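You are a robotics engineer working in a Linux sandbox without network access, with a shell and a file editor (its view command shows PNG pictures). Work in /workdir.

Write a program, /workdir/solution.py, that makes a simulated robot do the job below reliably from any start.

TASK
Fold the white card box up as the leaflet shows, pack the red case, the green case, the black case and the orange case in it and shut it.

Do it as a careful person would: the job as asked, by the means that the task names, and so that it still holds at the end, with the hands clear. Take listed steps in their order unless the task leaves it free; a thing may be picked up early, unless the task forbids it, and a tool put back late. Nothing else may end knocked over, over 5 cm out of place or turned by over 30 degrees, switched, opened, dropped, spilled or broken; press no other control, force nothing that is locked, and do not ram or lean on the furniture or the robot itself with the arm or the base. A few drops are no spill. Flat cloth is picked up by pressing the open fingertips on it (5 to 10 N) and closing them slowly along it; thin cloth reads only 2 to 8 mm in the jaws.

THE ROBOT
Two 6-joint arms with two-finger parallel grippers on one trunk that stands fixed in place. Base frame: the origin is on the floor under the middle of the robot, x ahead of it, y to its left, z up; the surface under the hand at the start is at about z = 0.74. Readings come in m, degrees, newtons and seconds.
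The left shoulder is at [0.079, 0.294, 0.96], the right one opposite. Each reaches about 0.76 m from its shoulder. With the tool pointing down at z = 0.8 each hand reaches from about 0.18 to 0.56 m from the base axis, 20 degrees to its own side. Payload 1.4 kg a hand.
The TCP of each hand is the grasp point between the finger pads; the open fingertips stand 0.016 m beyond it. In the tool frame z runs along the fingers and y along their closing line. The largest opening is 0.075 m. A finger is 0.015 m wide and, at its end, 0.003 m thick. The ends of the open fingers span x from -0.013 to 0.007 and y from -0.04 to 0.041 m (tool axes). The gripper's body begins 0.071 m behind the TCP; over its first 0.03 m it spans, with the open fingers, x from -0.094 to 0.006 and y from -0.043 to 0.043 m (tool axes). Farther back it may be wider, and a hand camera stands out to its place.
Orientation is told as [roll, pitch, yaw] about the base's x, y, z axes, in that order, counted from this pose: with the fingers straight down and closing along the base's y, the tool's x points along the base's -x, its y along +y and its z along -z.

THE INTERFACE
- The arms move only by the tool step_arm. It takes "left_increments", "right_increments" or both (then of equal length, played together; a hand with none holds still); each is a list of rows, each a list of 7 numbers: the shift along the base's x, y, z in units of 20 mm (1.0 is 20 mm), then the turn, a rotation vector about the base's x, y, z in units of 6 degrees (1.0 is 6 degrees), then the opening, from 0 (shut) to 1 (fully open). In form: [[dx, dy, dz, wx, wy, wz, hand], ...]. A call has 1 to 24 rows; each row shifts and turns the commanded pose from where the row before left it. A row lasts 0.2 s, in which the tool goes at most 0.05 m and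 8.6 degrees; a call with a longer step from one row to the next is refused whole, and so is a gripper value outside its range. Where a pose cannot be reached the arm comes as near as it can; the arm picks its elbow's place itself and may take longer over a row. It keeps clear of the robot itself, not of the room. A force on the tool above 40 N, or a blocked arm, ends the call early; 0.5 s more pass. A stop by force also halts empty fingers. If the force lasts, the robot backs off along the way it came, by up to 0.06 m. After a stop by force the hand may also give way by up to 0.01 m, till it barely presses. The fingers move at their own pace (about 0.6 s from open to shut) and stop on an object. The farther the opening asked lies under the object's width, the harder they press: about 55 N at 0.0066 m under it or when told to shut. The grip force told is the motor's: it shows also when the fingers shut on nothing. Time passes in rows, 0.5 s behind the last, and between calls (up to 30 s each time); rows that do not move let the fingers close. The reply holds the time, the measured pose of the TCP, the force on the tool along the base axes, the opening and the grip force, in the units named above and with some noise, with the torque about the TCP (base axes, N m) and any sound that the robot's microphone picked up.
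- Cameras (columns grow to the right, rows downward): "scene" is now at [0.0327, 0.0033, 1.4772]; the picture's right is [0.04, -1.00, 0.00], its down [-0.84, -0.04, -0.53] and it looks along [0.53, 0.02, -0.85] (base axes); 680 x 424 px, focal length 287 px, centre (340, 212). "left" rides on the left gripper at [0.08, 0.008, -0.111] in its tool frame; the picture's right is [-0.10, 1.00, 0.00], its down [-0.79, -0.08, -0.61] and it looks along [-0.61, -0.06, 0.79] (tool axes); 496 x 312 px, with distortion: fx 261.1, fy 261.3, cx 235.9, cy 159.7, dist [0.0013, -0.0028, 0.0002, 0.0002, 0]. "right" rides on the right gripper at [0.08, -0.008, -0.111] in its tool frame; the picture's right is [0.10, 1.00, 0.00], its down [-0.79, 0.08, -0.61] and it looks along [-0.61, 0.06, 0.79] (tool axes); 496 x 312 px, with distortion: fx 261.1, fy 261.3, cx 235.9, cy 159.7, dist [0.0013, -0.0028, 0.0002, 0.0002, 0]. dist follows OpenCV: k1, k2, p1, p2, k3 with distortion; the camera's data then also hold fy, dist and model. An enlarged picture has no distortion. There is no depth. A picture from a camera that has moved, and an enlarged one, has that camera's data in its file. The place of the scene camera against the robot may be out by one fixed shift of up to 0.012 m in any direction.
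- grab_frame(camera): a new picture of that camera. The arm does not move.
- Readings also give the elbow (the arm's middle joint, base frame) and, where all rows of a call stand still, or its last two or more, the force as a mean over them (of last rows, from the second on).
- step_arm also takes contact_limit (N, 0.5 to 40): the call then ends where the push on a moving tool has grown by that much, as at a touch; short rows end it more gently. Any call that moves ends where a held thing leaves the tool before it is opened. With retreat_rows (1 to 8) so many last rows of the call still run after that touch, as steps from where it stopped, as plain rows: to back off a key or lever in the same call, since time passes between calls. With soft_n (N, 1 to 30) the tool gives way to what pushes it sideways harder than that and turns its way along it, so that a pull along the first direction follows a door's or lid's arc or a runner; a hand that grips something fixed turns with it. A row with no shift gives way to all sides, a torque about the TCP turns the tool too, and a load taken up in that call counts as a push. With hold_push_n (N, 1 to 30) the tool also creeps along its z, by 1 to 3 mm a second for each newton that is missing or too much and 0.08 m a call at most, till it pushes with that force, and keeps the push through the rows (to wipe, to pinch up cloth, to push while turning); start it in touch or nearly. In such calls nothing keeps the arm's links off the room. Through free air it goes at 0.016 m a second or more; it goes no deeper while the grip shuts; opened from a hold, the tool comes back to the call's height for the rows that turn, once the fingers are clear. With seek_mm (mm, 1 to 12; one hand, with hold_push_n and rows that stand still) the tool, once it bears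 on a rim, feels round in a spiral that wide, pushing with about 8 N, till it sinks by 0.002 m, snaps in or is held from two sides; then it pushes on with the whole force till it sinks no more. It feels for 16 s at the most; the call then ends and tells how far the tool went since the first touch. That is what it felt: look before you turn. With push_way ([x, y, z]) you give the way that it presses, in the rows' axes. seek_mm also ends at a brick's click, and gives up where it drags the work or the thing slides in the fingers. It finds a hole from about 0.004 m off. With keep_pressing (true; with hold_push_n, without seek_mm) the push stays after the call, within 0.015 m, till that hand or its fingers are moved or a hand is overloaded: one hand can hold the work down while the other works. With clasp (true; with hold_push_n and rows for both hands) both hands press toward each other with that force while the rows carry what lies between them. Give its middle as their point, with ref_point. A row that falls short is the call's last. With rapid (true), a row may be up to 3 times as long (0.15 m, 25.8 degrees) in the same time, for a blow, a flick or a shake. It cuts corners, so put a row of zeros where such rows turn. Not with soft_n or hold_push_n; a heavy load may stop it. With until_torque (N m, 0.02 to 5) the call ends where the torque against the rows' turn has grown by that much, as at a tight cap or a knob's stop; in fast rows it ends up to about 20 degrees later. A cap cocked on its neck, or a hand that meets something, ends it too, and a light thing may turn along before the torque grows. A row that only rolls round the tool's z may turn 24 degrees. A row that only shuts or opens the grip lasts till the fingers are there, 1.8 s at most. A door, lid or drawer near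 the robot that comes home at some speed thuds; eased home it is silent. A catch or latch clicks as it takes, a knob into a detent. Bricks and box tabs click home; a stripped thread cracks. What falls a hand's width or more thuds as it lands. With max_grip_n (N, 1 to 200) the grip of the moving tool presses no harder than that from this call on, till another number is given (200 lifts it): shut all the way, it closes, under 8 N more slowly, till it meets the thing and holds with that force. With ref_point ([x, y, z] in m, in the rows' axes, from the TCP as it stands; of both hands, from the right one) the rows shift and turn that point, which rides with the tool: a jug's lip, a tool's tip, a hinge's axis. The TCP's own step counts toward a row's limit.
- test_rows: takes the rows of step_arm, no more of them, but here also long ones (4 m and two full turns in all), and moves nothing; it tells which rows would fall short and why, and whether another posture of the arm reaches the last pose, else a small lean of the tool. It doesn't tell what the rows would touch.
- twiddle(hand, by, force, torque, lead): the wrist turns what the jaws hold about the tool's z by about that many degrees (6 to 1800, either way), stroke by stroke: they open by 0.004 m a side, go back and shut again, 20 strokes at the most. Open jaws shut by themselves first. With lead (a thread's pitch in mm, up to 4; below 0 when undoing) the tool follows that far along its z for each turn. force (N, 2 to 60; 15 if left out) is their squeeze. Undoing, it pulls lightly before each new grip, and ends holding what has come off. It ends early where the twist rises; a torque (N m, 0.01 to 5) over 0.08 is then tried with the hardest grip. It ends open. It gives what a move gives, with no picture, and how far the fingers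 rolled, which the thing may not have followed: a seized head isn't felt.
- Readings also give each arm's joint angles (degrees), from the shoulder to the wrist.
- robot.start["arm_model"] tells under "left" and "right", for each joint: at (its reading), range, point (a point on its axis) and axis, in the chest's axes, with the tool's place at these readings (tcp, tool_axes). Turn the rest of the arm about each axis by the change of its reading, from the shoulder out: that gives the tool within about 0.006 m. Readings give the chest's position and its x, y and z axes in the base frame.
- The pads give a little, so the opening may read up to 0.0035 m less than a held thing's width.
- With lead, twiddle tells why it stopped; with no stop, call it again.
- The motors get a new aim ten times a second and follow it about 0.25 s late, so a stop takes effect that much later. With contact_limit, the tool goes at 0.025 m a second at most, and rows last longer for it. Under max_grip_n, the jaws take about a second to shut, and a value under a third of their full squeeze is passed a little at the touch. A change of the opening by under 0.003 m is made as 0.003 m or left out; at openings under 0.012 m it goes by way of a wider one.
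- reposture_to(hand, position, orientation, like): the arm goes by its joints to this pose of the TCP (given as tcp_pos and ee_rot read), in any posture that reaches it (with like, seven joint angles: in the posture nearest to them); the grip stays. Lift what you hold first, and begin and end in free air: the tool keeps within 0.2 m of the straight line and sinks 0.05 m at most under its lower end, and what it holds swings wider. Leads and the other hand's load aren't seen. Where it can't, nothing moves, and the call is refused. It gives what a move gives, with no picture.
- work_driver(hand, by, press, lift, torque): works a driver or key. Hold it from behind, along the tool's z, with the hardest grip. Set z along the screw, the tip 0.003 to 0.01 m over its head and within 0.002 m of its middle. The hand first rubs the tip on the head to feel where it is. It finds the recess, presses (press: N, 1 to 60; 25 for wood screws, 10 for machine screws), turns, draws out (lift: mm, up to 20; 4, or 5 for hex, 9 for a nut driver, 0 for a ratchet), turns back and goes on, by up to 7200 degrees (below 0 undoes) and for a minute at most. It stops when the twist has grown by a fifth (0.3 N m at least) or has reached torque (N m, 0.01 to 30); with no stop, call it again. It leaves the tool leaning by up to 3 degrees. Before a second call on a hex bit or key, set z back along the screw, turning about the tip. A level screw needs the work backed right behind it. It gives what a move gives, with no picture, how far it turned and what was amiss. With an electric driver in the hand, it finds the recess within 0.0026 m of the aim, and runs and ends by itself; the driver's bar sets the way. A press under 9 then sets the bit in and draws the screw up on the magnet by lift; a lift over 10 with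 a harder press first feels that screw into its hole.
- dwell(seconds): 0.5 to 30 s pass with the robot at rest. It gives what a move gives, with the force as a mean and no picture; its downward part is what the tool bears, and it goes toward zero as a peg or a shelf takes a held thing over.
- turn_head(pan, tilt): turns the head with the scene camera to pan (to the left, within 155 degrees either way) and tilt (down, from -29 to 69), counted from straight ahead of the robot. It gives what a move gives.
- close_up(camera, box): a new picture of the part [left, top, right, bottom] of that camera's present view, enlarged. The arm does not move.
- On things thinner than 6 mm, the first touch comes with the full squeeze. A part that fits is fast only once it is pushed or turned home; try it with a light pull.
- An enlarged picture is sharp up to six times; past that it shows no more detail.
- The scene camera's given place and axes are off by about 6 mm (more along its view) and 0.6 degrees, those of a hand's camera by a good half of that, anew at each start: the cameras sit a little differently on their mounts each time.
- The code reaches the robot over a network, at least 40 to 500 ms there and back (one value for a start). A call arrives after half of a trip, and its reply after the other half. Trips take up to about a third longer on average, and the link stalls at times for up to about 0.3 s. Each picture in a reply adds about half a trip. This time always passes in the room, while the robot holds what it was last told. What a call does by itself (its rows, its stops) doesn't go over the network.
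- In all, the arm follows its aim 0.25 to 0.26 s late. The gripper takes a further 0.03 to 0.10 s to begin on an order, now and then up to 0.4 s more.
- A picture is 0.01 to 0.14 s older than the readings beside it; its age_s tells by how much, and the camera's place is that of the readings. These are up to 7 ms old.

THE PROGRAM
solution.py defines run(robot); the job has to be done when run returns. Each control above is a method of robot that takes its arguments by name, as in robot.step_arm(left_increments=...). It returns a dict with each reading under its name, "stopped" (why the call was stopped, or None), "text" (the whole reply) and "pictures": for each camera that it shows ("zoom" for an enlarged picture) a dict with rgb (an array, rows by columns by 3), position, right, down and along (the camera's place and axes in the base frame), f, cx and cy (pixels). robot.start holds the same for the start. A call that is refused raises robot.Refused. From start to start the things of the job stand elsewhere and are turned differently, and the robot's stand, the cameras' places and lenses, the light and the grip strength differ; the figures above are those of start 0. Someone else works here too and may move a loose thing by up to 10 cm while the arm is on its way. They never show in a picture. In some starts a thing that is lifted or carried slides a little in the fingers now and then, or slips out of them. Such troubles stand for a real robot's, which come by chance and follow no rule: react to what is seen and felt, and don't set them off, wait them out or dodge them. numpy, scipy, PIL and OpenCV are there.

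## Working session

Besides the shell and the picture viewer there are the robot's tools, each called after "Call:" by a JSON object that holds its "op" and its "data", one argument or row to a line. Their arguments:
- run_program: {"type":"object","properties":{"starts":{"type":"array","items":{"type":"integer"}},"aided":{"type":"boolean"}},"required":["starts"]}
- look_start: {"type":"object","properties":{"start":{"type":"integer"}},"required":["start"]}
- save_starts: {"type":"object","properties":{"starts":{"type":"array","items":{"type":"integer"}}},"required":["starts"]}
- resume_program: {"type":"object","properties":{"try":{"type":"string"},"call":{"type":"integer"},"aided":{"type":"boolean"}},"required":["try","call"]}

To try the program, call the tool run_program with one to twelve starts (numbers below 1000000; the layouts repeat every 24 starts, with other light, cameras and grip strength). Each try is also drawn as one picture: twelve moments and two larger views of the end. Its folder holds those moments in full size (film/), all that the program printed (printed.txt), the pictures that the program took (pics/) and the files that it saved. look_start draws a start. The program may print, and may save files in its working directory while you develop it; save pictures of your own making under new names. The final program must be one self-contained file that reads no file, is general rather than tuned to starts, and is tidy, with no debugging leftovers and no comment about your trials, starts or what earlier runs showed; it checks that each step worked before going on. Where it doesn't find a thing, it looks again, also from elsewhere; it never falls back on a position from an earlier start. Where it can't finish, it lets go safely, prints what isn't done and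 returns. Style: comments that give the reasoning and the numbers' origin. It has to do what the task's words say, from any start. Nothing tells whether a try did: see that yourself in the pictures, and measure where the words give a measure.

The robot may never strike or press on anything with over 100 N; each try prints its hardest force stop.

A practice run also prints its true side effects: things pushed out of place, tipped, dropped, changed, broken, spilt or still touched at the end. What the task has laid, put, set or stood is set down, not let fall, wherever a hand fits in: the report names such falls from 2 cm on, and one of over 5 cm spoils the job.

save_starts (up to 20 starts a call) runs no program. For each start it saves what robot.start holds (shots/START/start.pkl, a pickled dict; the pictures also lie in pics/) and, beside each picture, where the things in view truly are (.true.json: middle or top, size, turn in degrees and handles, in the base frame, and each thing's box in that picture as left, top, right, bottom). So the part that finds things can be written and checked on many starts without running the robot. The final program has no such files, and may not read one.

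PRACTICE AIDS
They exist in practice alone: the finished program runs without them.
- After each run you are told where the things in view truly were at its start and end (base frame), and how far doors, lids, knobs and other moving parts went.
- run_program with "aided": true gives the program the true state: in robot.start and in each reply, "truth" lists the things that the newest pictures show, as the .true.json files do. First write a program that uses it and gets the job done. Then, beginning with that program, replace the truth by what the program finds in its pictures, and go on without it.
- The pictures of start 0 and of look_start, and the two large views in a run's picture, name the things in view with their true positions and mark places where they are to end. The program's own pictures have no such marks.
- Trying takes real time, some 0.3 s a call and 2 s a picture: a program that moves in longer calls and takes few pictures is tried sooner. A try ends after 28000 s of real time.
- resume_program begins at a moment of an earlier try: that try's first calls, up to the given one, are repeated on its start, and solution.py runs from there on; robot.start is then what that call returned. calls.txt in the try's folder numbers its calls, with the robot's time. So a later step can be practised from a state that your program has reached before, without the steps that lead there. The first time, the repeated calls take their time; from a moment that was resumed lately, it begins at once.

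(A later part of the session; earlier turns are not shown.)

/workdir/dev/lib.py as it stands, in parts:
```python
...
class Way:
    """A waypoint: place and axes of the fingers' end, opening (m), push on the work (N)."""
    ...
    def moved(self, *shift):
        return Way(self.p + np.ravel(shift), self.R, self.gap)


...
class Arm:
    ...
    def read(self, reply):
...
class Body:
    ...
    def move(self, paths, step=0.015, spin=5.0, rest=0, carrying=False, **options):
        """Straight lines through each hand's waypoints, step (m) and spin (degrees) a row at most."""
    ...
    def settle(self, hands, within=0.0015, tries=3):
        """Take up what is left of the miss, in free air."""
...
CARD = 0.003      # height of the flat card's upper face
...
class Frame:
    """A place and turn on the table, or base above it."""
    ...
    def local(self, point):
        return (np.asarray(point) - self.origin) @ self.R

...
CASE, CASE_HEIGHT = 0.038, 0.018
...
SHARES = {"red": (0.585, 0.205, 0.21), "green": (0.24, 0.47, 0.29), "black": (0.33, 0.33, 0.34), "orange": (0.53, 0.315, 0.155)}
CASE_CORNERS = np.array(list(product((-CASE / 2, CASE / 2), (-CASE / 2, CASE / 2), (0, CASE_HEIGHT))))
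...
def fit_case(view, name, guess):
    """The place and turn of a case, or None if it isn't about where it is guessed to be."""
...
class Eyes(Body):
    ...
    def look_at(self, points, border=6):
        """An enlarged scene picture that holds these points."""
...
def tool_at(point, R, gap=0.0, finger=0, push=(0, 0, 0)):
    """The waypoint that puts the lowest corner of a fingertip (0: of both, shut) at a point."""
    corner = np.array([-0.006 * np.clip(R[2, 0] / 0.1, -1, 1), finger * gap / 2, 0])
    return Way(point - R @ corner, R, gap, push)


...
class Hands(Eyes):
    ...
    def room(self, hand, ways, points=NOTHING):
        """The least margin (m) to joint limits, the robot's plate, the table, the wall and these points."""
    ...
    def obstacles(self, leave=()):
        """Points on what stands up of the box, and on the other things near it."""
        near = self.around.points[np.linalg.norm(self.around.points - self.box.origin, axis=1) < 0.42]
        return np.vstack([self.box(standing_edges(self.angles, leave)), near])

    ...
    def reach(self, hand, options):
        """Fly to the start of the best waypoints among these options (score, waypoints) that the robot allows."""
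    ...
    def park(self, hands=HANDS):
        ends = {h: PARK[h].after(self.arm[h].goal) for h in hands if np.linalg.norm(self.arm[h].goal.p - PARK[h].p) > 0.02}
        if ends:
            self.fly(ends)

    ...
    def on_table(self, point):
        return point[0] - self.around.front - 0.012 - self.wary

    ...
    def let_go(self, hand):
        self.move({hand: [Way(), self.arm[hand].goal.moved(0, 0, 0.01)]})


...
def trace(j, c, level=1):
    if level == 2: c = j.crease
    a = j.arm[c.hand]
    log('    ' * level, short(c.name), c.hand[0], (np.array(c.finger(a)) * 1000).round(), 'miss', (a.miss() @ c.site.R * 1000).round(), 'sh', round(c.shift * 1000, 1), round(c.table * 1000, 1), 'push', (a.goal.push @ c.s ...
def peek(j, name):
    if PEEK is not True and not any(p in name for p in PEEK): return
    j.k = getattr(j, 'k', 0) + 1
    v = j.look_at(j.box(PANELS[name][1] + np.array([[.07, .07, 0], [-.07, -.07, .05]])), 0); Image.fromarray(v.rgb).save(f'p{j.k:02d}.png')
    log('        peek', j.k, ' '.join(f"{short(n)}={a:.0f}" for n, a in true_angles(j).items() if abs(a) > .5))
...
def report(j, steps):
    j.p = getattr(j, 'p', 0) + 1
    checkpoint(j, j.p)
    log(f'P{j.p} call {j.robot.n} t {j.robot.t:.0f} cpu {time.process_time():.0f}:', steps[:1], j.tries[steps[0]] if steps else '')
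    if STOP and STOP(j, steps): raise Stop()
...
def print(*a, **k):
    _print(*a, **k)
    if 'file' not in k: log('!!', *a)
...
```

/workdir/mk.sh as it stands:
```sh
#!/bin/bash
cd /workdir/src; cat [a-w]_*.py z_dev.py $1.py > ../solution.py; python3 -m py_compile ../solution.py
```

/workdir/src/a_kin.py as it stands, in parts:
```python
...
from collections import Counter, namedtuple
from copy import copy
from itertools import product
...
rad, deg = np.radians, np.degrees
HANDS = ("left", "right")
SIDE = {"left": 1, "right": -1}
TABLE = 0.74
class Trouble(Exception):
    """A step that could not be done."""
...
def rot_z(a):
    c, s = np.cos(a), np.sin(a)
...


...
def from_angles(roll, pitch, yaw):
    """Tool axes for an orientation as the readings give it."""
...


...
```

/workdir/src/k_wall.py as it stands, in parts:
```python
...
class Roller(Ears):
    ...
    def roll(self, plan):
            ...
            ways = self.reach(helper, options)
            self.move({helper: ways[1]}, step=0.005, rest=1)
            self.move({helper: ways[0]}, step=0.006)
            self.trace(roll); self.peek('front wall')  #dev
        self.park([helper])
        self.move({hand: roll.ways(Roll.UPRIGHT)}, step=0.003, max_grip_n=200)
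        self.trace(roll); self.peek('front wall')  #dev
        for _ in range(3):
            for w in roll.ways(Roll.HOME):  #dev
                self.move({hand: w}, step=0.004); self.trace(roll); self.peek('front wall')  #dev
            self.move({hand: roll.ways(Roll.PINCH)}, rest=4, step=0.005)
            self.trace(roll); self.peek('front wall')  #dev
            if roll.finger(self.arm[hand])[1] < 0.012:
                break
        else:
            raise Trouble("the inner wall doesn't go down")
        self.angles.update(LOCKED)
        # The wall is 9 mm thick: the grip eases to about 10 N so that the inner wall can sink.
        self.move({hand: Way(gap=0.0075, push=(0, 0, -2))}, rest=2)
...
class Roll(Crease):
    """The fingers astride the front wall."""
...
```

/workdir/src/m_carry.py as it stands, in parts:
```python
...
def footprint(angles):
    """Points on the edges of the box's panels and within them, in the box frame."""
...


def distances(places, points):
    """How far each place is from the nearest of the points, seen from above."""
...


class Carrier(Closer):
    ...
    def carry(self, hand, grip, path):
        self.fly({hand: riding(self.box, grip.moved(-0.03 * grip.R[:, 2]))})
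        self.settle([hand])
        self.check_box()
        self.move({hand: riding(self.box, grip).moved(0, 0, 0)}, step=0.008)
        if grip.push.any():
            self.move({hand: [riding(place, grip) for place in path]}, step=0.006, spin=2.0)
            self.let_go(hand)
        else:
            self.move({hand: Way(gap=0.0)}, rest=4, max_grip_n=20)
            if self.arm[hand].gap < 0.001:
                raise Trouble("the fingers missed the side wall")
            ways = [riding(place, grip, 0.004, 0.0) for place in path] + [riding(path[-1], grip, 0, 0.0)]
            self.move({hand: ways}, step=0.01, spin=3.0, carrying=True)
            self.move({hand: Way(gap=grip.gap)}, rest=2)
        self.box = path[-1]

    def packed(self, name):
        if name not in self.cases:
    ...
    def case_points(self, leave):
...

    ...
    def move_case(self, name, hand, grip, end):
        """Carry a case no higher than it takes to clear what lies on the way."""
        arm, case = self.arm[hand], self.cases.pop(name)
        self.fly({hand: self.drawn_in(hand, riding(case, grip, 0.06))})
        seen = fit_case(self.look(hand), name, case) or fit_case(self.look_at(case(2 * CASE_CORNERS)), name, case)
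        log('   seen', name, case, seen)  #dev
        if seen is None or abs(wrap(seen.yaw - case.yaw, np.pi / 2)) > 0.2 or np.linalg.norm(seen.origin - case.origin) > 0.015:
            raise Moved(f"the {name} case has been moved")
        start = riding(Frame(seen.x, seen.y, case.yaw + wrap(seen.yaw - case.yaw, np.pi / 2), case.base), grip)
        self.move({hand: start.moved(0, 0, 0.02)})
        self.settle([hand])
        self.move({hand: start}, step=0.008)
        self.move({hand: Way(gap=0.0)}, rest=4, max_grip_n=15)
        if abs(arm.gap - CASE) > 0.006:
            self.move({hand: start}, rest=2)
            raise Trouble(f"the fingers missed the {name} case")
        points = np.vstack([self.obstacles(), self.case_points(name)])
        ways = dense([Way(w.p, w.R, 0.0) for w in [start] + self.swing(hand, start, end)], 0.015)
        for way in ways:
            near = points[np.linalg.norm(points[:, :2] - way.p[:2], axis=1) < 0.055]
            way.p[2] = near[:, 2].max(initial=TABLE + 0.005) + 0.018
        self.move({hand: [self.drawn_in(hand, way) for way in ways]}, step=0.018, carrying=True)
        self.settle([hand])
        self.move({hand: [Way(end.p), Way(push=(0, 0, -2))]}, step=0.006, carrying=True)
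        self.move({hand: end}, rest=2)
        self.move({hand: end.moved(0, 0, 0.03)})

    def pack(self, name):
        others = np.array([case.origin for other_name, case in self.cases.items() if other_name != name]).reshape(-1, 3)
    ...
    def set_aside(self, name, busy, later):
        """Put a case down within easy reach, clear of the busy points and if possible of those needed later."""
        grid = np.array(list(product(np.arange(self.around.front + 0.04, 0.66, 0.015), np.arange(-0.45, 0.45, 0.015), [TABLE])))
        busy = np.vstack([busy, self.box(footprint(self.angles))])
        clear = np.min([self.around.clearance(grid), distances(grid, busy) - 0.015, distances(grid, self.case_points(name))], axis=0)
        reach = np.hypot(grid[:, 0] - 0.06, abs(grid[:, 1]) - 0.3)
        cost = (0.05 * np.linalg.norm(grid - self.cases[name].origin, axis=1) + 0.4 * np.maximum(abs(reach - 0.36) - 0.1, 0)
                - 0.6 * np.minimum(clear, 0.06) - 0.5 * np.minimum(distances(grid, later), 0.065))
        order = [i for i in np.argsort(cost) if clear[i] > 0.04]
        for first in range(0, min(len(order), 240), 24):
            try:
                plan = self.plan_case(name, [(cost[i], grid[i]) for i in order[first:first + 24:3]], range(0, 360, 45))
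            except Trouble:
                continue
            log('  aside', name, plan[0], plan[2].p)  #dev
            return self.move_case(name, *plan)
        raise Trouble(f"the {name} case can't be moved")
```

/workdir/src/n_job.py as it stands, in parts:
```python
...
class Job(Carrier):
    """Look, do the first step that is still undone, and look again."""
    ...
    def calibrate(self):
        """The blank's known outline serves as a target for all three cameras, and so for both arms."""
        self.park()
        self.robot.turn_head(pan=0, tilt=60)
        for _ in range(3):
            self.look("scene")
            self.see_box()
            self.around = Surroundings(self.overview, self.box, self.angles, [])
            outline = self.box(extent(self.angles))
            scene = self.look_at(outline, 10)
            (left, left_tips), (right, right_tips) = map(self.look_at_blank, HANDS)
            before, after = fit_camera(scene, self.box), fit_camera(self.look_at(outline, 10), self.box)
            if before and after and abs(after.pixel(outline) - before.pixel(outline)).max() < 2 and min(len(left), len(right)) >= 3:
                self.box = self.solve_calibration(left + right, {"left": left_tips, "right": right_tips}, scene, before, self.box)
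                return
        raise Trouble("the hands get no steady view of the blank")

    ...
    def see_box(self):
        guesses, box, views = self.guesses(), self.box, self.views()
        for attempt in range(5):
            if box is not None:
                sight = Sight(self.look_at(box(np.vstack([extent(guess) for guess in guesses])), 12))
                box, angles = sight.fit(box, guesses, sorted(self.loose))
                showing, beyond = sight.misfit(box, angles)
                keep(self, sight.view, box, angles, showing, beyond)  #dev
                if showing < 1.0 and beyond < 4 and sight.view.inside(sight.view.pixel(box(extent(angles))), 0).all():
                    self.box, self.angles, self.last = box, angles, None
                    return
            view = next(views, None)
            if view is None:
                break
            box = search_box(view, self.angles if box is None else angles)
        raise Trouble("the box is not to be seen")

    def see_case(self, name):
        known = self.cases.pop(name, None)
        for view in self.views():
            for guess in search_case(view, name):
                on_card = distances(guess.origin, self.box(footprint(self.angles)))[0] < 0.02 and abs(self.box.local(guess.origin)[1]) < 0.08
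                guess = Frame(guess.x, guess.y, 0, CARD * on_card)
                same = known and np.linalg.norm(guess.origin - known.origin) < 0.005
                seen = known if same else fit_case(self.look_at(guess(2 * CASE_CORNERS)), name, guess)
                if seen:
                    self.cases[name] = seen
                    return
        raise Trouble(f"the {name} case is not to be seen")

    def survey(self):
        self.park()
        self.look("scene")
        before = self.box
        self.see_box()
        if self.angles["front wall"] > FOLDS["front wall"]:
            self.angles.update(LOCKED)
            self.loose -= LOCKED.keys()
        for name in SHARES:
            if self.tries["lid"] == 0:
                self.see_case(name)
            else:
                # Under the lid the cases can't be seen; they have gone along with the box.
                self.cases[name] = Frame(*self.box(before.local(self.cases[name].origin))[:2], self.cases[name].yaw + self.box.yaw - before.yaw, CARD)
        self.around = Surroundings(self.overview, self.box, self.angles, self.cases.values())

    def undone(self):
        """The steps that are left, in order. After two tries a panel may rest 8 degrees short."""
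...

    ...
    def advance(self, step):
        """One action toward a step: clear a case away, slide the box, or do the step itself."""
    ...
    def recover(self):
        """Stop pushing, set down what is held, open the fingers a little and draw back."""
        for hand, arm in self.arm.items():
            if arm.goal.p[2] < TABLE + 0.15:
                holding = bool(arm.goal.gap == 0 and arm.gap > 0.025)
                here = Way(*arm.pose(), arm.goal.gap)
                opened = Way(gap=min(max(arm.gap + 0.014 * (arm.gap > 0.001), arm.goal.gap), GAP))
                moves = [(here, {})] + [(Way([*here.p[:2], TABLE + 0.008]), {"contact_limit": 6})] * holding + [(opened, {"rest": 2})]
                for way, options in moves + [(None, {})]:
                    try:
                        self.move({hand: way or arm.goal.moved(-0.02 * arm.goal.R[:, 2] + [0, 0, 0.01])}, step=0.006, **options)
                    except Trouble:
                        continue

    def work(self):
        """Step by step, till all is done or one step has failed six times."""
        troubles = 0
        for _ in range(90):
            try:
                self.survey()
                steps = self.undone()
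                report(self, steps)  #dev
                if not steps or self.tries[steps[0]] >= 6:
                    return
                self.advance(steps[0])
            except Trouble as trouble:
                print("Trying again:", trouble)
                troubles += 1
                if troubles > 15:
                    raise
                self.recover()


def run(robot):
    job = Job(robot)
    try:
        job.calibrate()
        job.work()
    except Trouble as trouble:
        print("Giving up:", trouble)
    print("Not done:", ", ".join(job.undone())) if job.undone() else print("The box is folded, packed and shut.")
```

View /workdir/runs/091_start11/film.png

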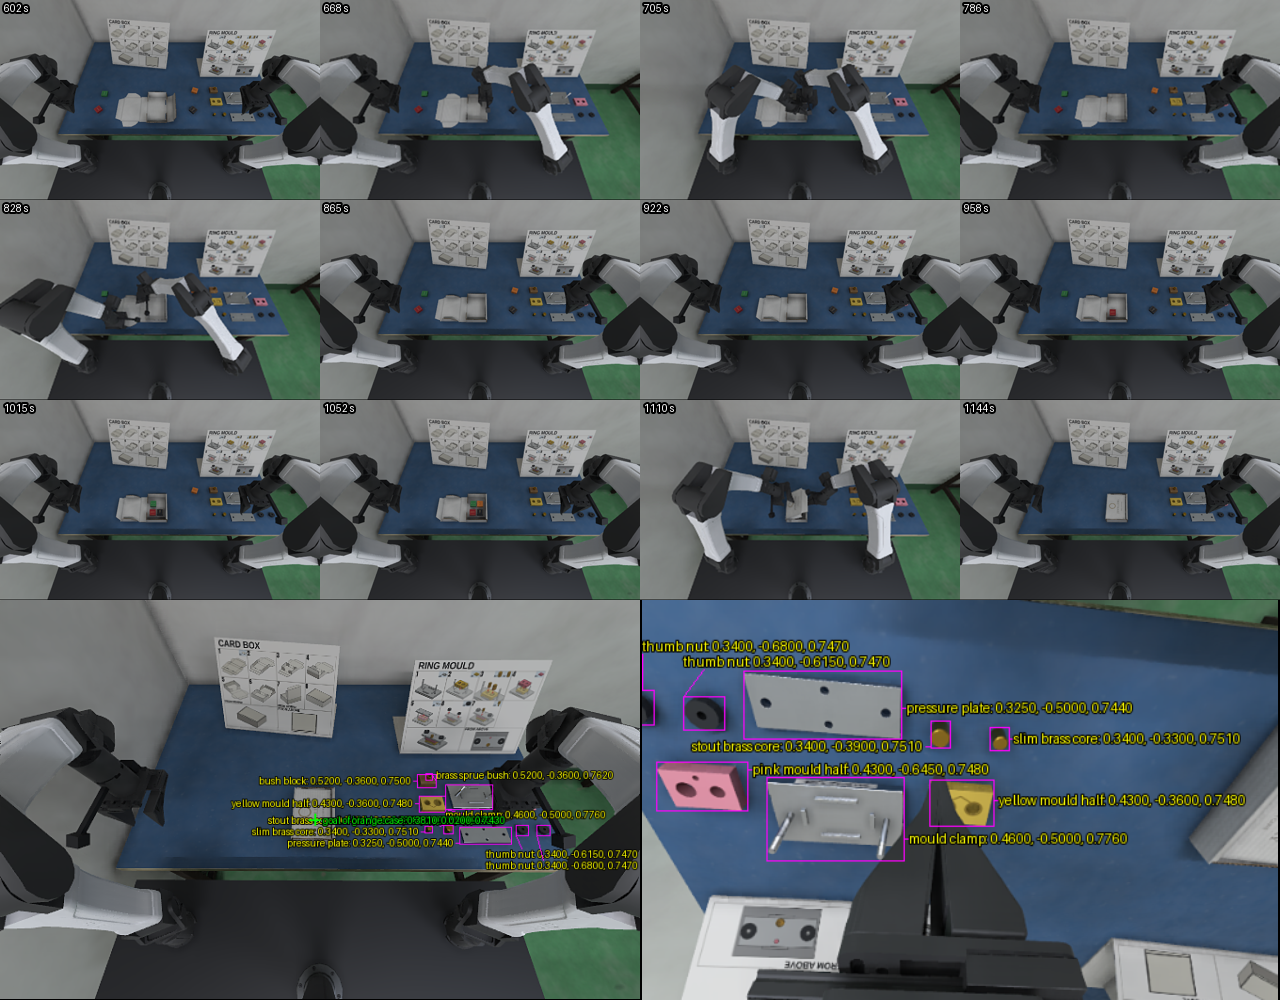

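View /workdir/pics/leaf.png

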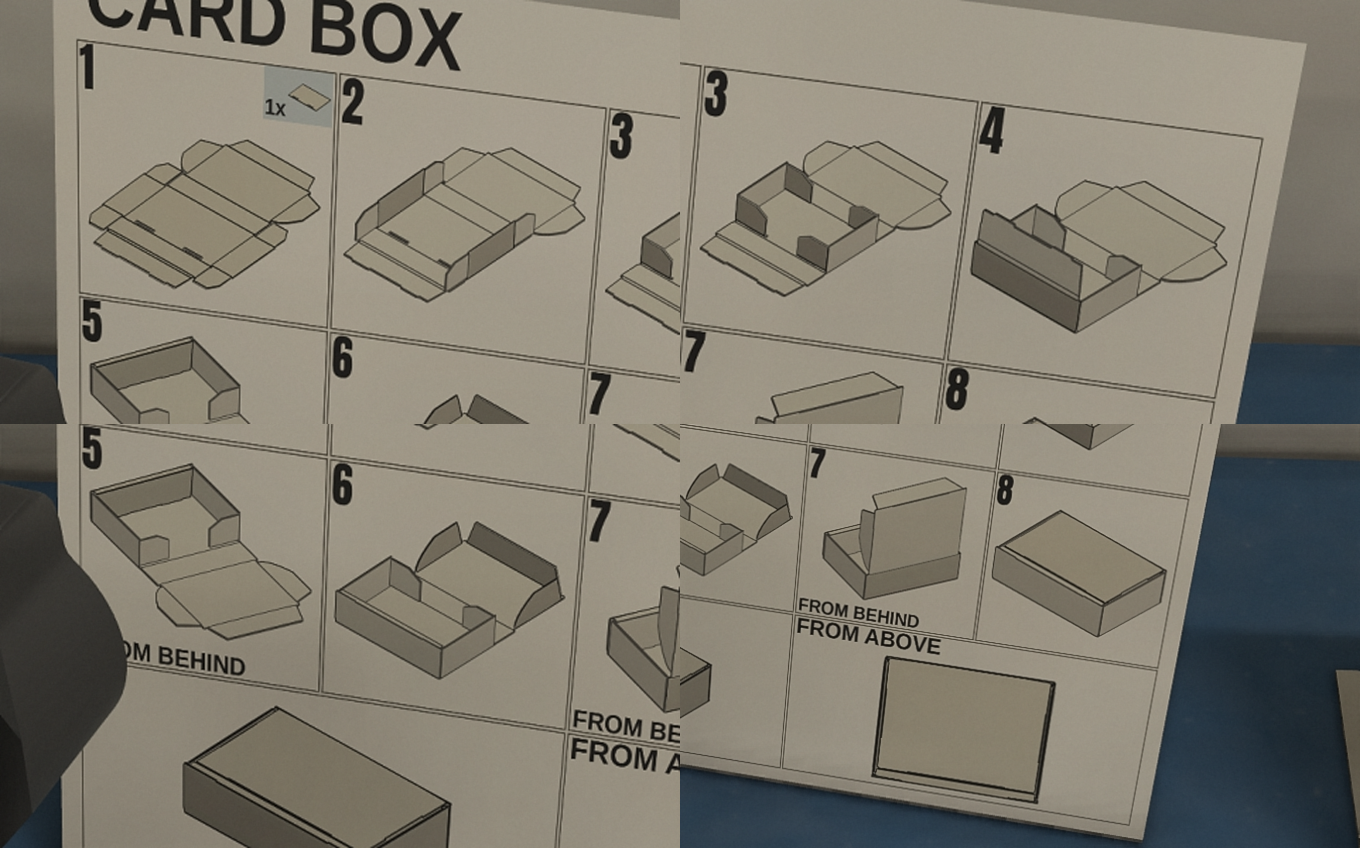

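```bash
cd /workdir && sed -n '/^CASE/,$p' src/e_sight.py; grep -n "^def \|^class " src/c_see.py src/e_sight.py
```

```text
CASE, CASE_HEIGHT = 0.038, 0.018
TABLE_COLOUR = np.array([0.29, 0.41, 0.57])
SHARES = {"red": (0.585, 0.205, 0.21), "green": (0.24, 0.47, 0.29), "black": (0.33, 0.33, 0.34), "orange": (0.53, 0.315, 0.155)}
CASE_CORNERS = np.array(list(product((-CASE / 2, CASE / 2), (-CASE / 2, CASE / 2), (0, CASE_HEIGHT))))


def likeness(rgb, name, tint=0.0):
    """From 0 to 1, how much each pixel looks like this case; its sides take a tint from the table."""
    table = (blueness(rgb) > 0.2) & (rgb[..., 2] > rgb[..., 1])
    rgb = rgb / np.median(rgb[table], axis=0) * TABLE_COLOUR
    total = rgb.sum(-1) + 1e-3
    off, bluer = rgb / total[..., None] - SHARES[name], TABLE_COLOUR / TABLE_COLOUR.sum() - SHARES[name]
    off = np.linalg.norm(off - np.clip(off @ bluer / (bluer @ bluer), -tint / 2, tint)[..., None] * bluer, axis=-1)
    return np.clip(2.2 - off / 0.035, 0, 1) * (np.clip((1.35 - total) / 0.25, 0, 1) if name == "black" else 1)


def search_case(view, name):
    """The middles of the likeliest patches of this colour and of a case's size."""
    cell = 0.002
    x, y = np.arange(0.12, 0.9, cell), np.arange(-0.54, 0.54, cell)
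    like = likeness(view.top_view(x, y, TABLE + 0.012), name)
    radius = np.hypot(*np.mgrid[-18:19, -18:19]) * cell
    disc, ring = radius < 0.018, (radius > 0.03) & (radius < 0.036)
    match = cv2.filter2D(like.astype(np.float32), -1, disc / disc.sum() - 1.2 * ring / ring.sum())
    for _ in range(3):
        _, score, _, (j, i) = cv2.minMaxLoc(match)
        log('   ', name, round(score, 2), round(x[i], 3), round(y[j], 3))  #dev
        if score > 0.3:
            yield Frame(x[i], y[j], 0)
        cv2.circle(match, (j, i), 16, 0, -1)


def fit_case(view, name, guess):
    """The place and turn of a case, or None if it isn't about where it is guessed to be."""
    def drawing(x):
        hull = cv2.convexHull(np.round((view.pixel(Frame(*x, guess.base)(CASE_CORNERS)) - 0.5) * 16).astype(np.int32))
        return cv2.fillConvexPoly(np.zeros(view.rgb.shape[:2], np.uint8), hull, 1, shift=4)

    # The gold print is filled in, and what lies over 25 mm from the expected outline is left out.
    size = np.linalg.norm(view.pixel(guess(0.001, 0, 0)) - view.pixel(guess(0, 0.001, 0))) / np.sqrt(2)
    x = np.array([guess.x, guess.y, guess.yaw])
    like = likeness(view.smooth, name, 0.25) * grown(drawing(x), int(25 * size))
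    parts, count = ndi.label(ndi.binary_fill_holes(cv2.morphologyEx(like, cv2.MORPH_CLOSE, np.ones((int(3 * size) | 1,) * 2)) > 0.5))
    if count == 0:
        return None
    patch = (parts == np.argmax(ndi.sum(drawing(x), parts, range(1, count + 1))) + 1).astype(np.float32)
    x = align(lambda x: drawing(x) - patch, x, [0.001, 0.001, 1e-6], (6, 6, 4))
    x[2] = min(rad(np.arange(0, 90, 10)), key=lambda yaw: abs(drawing([*x[:2], yaw]) - patch).sum())
    x = align(lambda x: drawing(x) - patch, x, [0.001, 0.001, 0.04], (3, 2, 1, 1))
    wrong = abs(drawing(x) - patch).sum() / max(drawing(x).sum(), 1)
    log('    fit', name, Frame(*x), round(wrong, 2))  #dev
    return Frame(*x, guess.base) if wrong < 0.22 and drawing(x).any() else None


# ---------------------------------------------------------------- seeing what else is there

class Surroundings:
    """Where the table is bare or holds only the box and the cases, and what stands on the rest."""

    CELL = 0.005

    def __init__(self, view, box, angles, cases):
        x, y = np.arange(0.05, 0.95, self.CELL), np.arange(-0.62, 0.62, self.CELL)
        self.corner = np.array([x[0], y[0]])

        def cell(points):
            return (view.ground(points, TABLE)[:, :2] - self.corner)[:, ::-1] / self.CELL

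        top = view.top_view(x, y, TABLE)
        table = (blueness(top) > 0.15) & (top[..., 2] > top[..., 1])
        ours = draw_box(table.shape, view.place, cell, box, angles)
        for case in cases:
            cv2.circle(ours, tuple(cell(case(0, 0, 0.009)[None])[0].round().astype(int).tolist()), 6, 1, -1)
        parts, _ = ndi.label(table)
        table = parts == np.bincount(parts[parts > 0]).argmax()
        bare = table | (grown(ours, 3) > 0)
        self.front = x[np.argmax(table[:, abs(y) < 0.4].mean(1) > 0.25)]
        bare[x < self.front + 0.015] = True
        taken = cv2.morphologyEx(1 - bare.astype(np.uint8), cv2.MORPH_OPEN, np.ones((2, 2))) > 0
        self.free = ndi.distance_transform_edt(~taken) * self.CELL
        # A thing can be no taller than its picture allows: the point above its rim must be taken too.
        rim = np.argwhere(taken & (grown(~taken, 1) > 0))[::2] * self.CELL + self.corner
        points = np.vstack([np.c_[rim, np.full(len(rim), TABLE + z)] for z in (0.008, 0.03, 0.055, 0.08, 0.11)])
        self.points = points[(self.clearance(view.ground(points, TABLE)) < 0.004) & (abs(points[:, 1] + 0.02) < 0.48) & (points[:, 0] < 0.82)]

    def clearance(self, points):
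        i, j = ((np.atleast_2d(points)[:, :2] - self.corner) / self.CELL).T
        return ndi.map_coordinates(self.free, [i, j], order=1)
src/c_see.py:18:def rim_points(polygon, step=0.004, shortest=0.008, trim=0.003):
src/c_see.py:33:def blank_rim():
src/c_see.py:40:class Frame:
src/c_see.py:67:class View:
src/c_see.py:127:def blueness(rgb):
src/c_see.py:132:def fit_rim(view, frame, reaches):
src/c_see.py:151:def fit_camera(view, frame):
src/c_see.py:167:def finger_apex(view, guess):
src/e_sight.py:5:def facets(name):
src/e_sight.py:22:def draw_box(shape, eye, to_pixel, box, angles):
src/e_sight.py:35:def grown(mask, pixels):
src/e_sight.py:39:def search_box(view, angles):
src/e_sight.py:59:def align(difference, x, steps, blurs):
src/e_sight.py:75:class Sight:
src/e_sight.py:132:def likeness(rgb, name, tint=0.0):
src/e_sight.py:142:def search_case(view, name):
src/e_sight.py:158:def fit_case(view, name, guess):
src/e_sight.py:182:class Surroundings:
```

```bash
cd /workdir && python3 - <<'EOF'
s=open('src/k_wall.py').read()
s=s.replace('''            for w in roll.ways(Roll.HOME):  #dev
                self.move({hand: w}, step=0.004); self.trace(roll); self.peek('front wall')  #dev
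''','''            self.move({hand: roll.ways(Roll.HOME)}, step=0.004)
            self.trace(roll); self.peek('front wall')  #dev
''')
open('src/k_wall.py','w').write(s)

s=open('src/m_carry.py').read()
s=s.replace('''        self.box = path[-1]

''','''        self.note_box(path[-1])

    def note_box(self, place):
        """The box has a new place, and the packed cases have gone along with it."""
        for name in filter(self.packed, SHARES):
            case = self.cases[name]
            self.cases[name] = Frame(*place(self.box.local(case.origin))[:2], case.yaw + place.yaw - self.box.yaw, CARD)
        self.box = place

''')
s=s.replace('''        self.move({hand: end.moved(0, 0, 0.03)})
''','''        self.move({hand: end.moved(0, 0, 0.03)})
        self.cases[name] = Frame(*end.p[:2], np.arctan2(end.R[1, 1], end.R[0, 1]), end.p[2] - grip.p[2] - TABLE)
''')
s=s.replace('''        raise Trouble(f"the {name} case can't be moved")
''','''        self.draw_near(name)

    def draw_near(self, name):
        """A case that can't be gripped where it lies is drawn nearer, with the fingertips pressed on its top."""
        case, options = self.cases.pop(name), {h: [] for h in HANDS}
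        points = np.vstack([self.obstacles(), self.case_points(name)])
        taken = np.vstack([points, self.box(footprint(self.angles))])
        for hand, pitch, roll, veer in product(HANDS, (0, 25, 45, 55, 62), (0, 60, -60, 75, -75, 90, -90), (0, 35, -35, 70, -70)):
            facing = rot_z(np.arctan2(case.y - 0.3 * SIDE[hand], case.x - 0.06))
            R, pull = facing @ from_angles(0, -pitch, 0) @ rot_z(rad(roll)), facing @ rot_z(rad(veer)) @ [-1, 0, 0]
            way = tool_at(case(0, 0, CASE_HEIGHT) + 0.004 * pull, R, push=(0, 0, -5))
            ways = [way.moved(0, 0, 0.015), way, Way(way.p + 0.07 * pull, R, 0.0, way.push + 1.5 * pull)]
            track = case.origin + np.outer([0.035, 0.07], pull)
            margin = min(self.room(hand, ways, points), distances(track, taken).min() - 0.03, self.on_table(track[1]) - 0.02, 0.01)
            options[hand].append((margin * (1 - (pitch + abs(roll) / 3 + abs(veer)) / 400), ways))
        hand = max(HANDS, key=lambda h: max(score for score, _ in options[h]))
        ways = self.reach(hand, options[hand])
        self.settle([hand])
        self.move({hand: ways[1:]}, step=0.005)
        self.let_go(hand)
''')
open('src/m_carry.py','w').write(s)

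s=open('src/n_job.py').read()
s=s.replace('''                    self.box, self.angles, self.last = box, angles, None
''','''                    self.note_box(box)
                    self.angles, self.last = angles, None
''')
s=s.replace('''                same = known and np.linalg.norm(guess.origin - known.origin) < 0.005
                seen = known if same else fit_case(self.look_at(guess(2 * CASE_CORNERS)), name, guess)
                if seen:
                    self.cases[name] = seen
                    return
''','''                off = np.linalg.norm(guess.origin - known.origin) if known else np.inf
                seen = off > 0.005 and fit_case(self.look_at(guess(2 * CASE_CORNERS)), name, guess)
                # A wall's shadow can spoil the outline; a patch of the right colour in the known place will do then.
                if seen or off < 0.011:
                    self.cases[name] = seen or known
                    return
''')
s=s.replace('''        before = self.box
        self.see_box()''','''        self.see_box()''')
s=s.replace('''        for name in SHARES:
            if self.tries["lid"] == 0:
                self.see_case(name)
            else:
                # Under the lid the cases can't be seen; they have gone along with the box.
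                self.cases[name] = Frame(*self.box(before.local(self.cases[name].origin))[:2], self.cases[name].yaw + self.box.yaw - before.yaw, CARD)
''','''        if self.tries["lid"] == 0:
            for name in SHARES:
                self.see_case(name)
''')
a=s.index("def run(robot):")
s=s[:a]+'''def run(robot):
    job = Job(robot)
    try:
        job.calibrate()
        job.work()
        print("The box is folded, packed and shut.")
    except Trouble as trouble:
        print(f"Giving up: {trouble}. Not done: {', '.join(job.undone())}.")
        job.recover()
        with suppress(Trouble):
            job.park()
'''
a=s.index("    def work(self):"); b=s.index("def run(robot):")
s=s[:a]+'''    def work(self):
        """Step by step, till all is done. A clean run takes about 25 actions."""
        troubles = 0
        for _ in range(90):
            try:
                self.survey()
                steps = self.undone()
                report(self, steps)  #dev
                if not steps:
                    return
                if self.tries[steps[0]] >= 6:
                    break
                self.advance(steps[0])
            except Trouble as trouble:
                troubles += 1
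                if troubles > 15:
                    raise
                print("Trying again:", trouble)
                self.recover()
        raise Trouble("more tries bring no progress")


'''+s[b:]
s=s.replace('''                    try:
                        self.move({hand: way or arm.goal.moved(-0.02 * arm.goal.R[:, 2] + [0, 0, 0.01])}, step=0.006, **options)
                    except Trouble:
                        continue
''','''                    with suppress(Trouble):
                        self.move({hand: way or arm.goal.moved(-0.02 * arm.goal.R[:, 2] + [0, 0, 0.01])}, step=0.006, **options)
''')
open('src/n_job.py','w').write(s)
s=open('src/a_kin.py').read()
s=s.replace("from copy import copy","from contextlib import suppress\nfrom copy import copy")
open('src/a_kin.py','w').write(s)
EOF
cat > final.sh <<'EOF'
#!/bin/bash
# the finished program: no dev lines
cd /workdir/src; cat [a-w]_*.py | grep -v '#dev' > ../solution.py; cd ..; python3 -m py_compile solution.py; python3 -m pyflakes solution.py 2>/dev/null; grep -nE '\b(log|keep|report|trace|peek)\(' solution.py
EOF
echo "PEEK = ('front wall', 'back wall')" > src/x0.py; ./mk.sh x0; cp solution.py dev/lib.py; cat dev/fake.py | head -70
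```

```text
"""Plans whole jobs against a contact-free kinematic stand-in."""
import sys, os, pickle, json, glob, time, numpy as np
os.makedirs('/tmp/fk',exist_ok=True); os.chdir('/tmp/fk'); sys.path.insert(0,'/workdir')
import solution as S
from solution import *
class Fake:
    Refused = RuntimeError
    def __init__(s, start):
        s.start = pickle.load(open(f'/workdir/shots/{start}/start.pkl','rb')); s.t=0
        s.st = {h: [np.array(s.start[h+'_tcp_pos']), S.from_angles(*s.start[h+'_ee_rot']), 1.0] for h in S.HANDS}; s.thing=0.003
    def reply(s):
        r = dict(stopped=None, text='', time=s.t, pictures={}, truth=[])
        for h,(p,R,g) in s.st.items():
            r[h+'_tcp_pos']=list(p); r[h+'_ee_rot']=list(Rotation.from_matrix(R@S.DOWN).as_euler('xyz',degrees=True)); r[h+'_opening']=max(g*.075,s.thing)
            r[h+'_wrist_force']=[0,0,0]; r[h+'_joint angles']=[0]*7; r[h+'_grip_force']=0
        return r
    def step_arm(s, **k):
        for h in S.HANDS:
            rows = k.get(h+'_increments', [])
            assert len(rows)<=24
            for row in rows:
                assert np.linalg.norm(row[:3])*.02<=.05 and np.linalg.norm(row[3:6])*6<=8.6, ('row too long',h,row)
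                s.st[h]=[s.st[h][0]+np.array(row[:3])*.02, S.turn(np.radians(row[3:6])*6)@s.st[h][1], row[6]]
        s.t+=.2*max(len(k.get(h+'_increments',[])) for h in S.HANDS)+.7
        return s.reply()
    def test_rows(s, **k):
        assert len({len(v) for v in k.values()})==1 and all(len(v)<=24 for v in k.values())
        return dict(text='every row is in reach')
    def turn_head(s, **k): return s.reply()
out=[]
S.log=(lambda *a:"short" in str(a) and out.append(str(a))) if os.environ.get("V") else lambda *a:None
S.Body.peek=S.Body.trace=lambda *a:None
S.Arm.pose=lambda a:(a.goal.p,a.goal.R) if hasattr(a,'goal') else a.true(a.q)
S.fit_case=lambda v,n,g:g
class J(Job):
    def look(s,*a): return None
    def look_at(s,*a): return None
    def check_box(s): pass
    def calibrate(s): pass
    def follow(s,h,ways,**k): s.move({h:ways}); return True
    def survey(s):
        s.park(); n=s.last; s.last=None
        if n=='wall top': s.angles.update(dict(zip(WALL,(25,40,13))))
        elif n=='front wall': s.angles.update(LOCKED)
        elif n=='lid': s.angles.update({'back wall':88,'lid':93})
        elif n: s.angles[n]=75. if 'side' in n else 46. if n=='flap' else 93.
        if n: out.append(short(n)+s.who)
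    def take_hold(s,plan): s.who=':'+plan.tool.hand[0]; super().take_hold(plan)
    def carry(s,h,g,path): super().carry(h,g,path); out.append(f"C{h[0]}{'F'*int(g.push.any())}({s.box.x:.2f},{s.box.y:.2f},{deg(s.box.yaw):.0f})")
    def move_case(s,n,h,g,e):
        s.robot.thing=.038; c=s.cases[n]
        try: super().move_case(n,h,g,e)
        finally: s.robot.thing=.003; s.cases[n]=c
        s.cases[n]=Frame(*e.p[:2],np.arctan2(e.R[1,1],e.R[0,1]),round(e.p[2]-TABLE-.007,4)); out.append(f"{n}:{h[0]}"+('' if s.packed(n) else f"({e.p[0]:.2f},{e.p[1]:.2f})"))
S.report=lambda j,steps:None
S.print=lambda *a:out.append('!'+' '.join(map(str,a))[14:])
for st in map(int,sys.argv[1:]):
    j=J(Fake(st)); t=json.load(open(glob.glob(f'/workdir/shots/{st}/**/*scene*.true.json',recursive=True)[0])); t=t if isinstance(t,list) else t['things']
    j.box=true_box(t)[0]
    f=glob.glob(f'/workdir/runs/*_start{st}/full.pkl'); D=revive(pickle.load(open(f[-1],'rb'))); t=D['truth']; v=D['view']
    v.place,v.axes=j.box(D['box'].local(v.place)),j.box.R@D['box'].R.T@v.axes
    j.cases={o['name'][:-5]:Frame(*o['centre'][:2],rad(o['yaw'])) for o in t if o['name'].endswith(' case')}
    j.around=Surroundings(v,j.box,j.angles,j.cases.values())
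    t0=time.time(); out.clear()
    try: j.work()
    except Trouble as e: out.append('GIVEUP')
    o=[x for i,x in enumerate(out) if i==0 or x!=out[i-1]]
    sys.stdout.write(f"{st} front {j.around.front:.2f} cpu {time.time()-t0:.0f} t {j.robot.t:.0f} "+' '.join(o)+'\n'); sys.stdout.flush()
```

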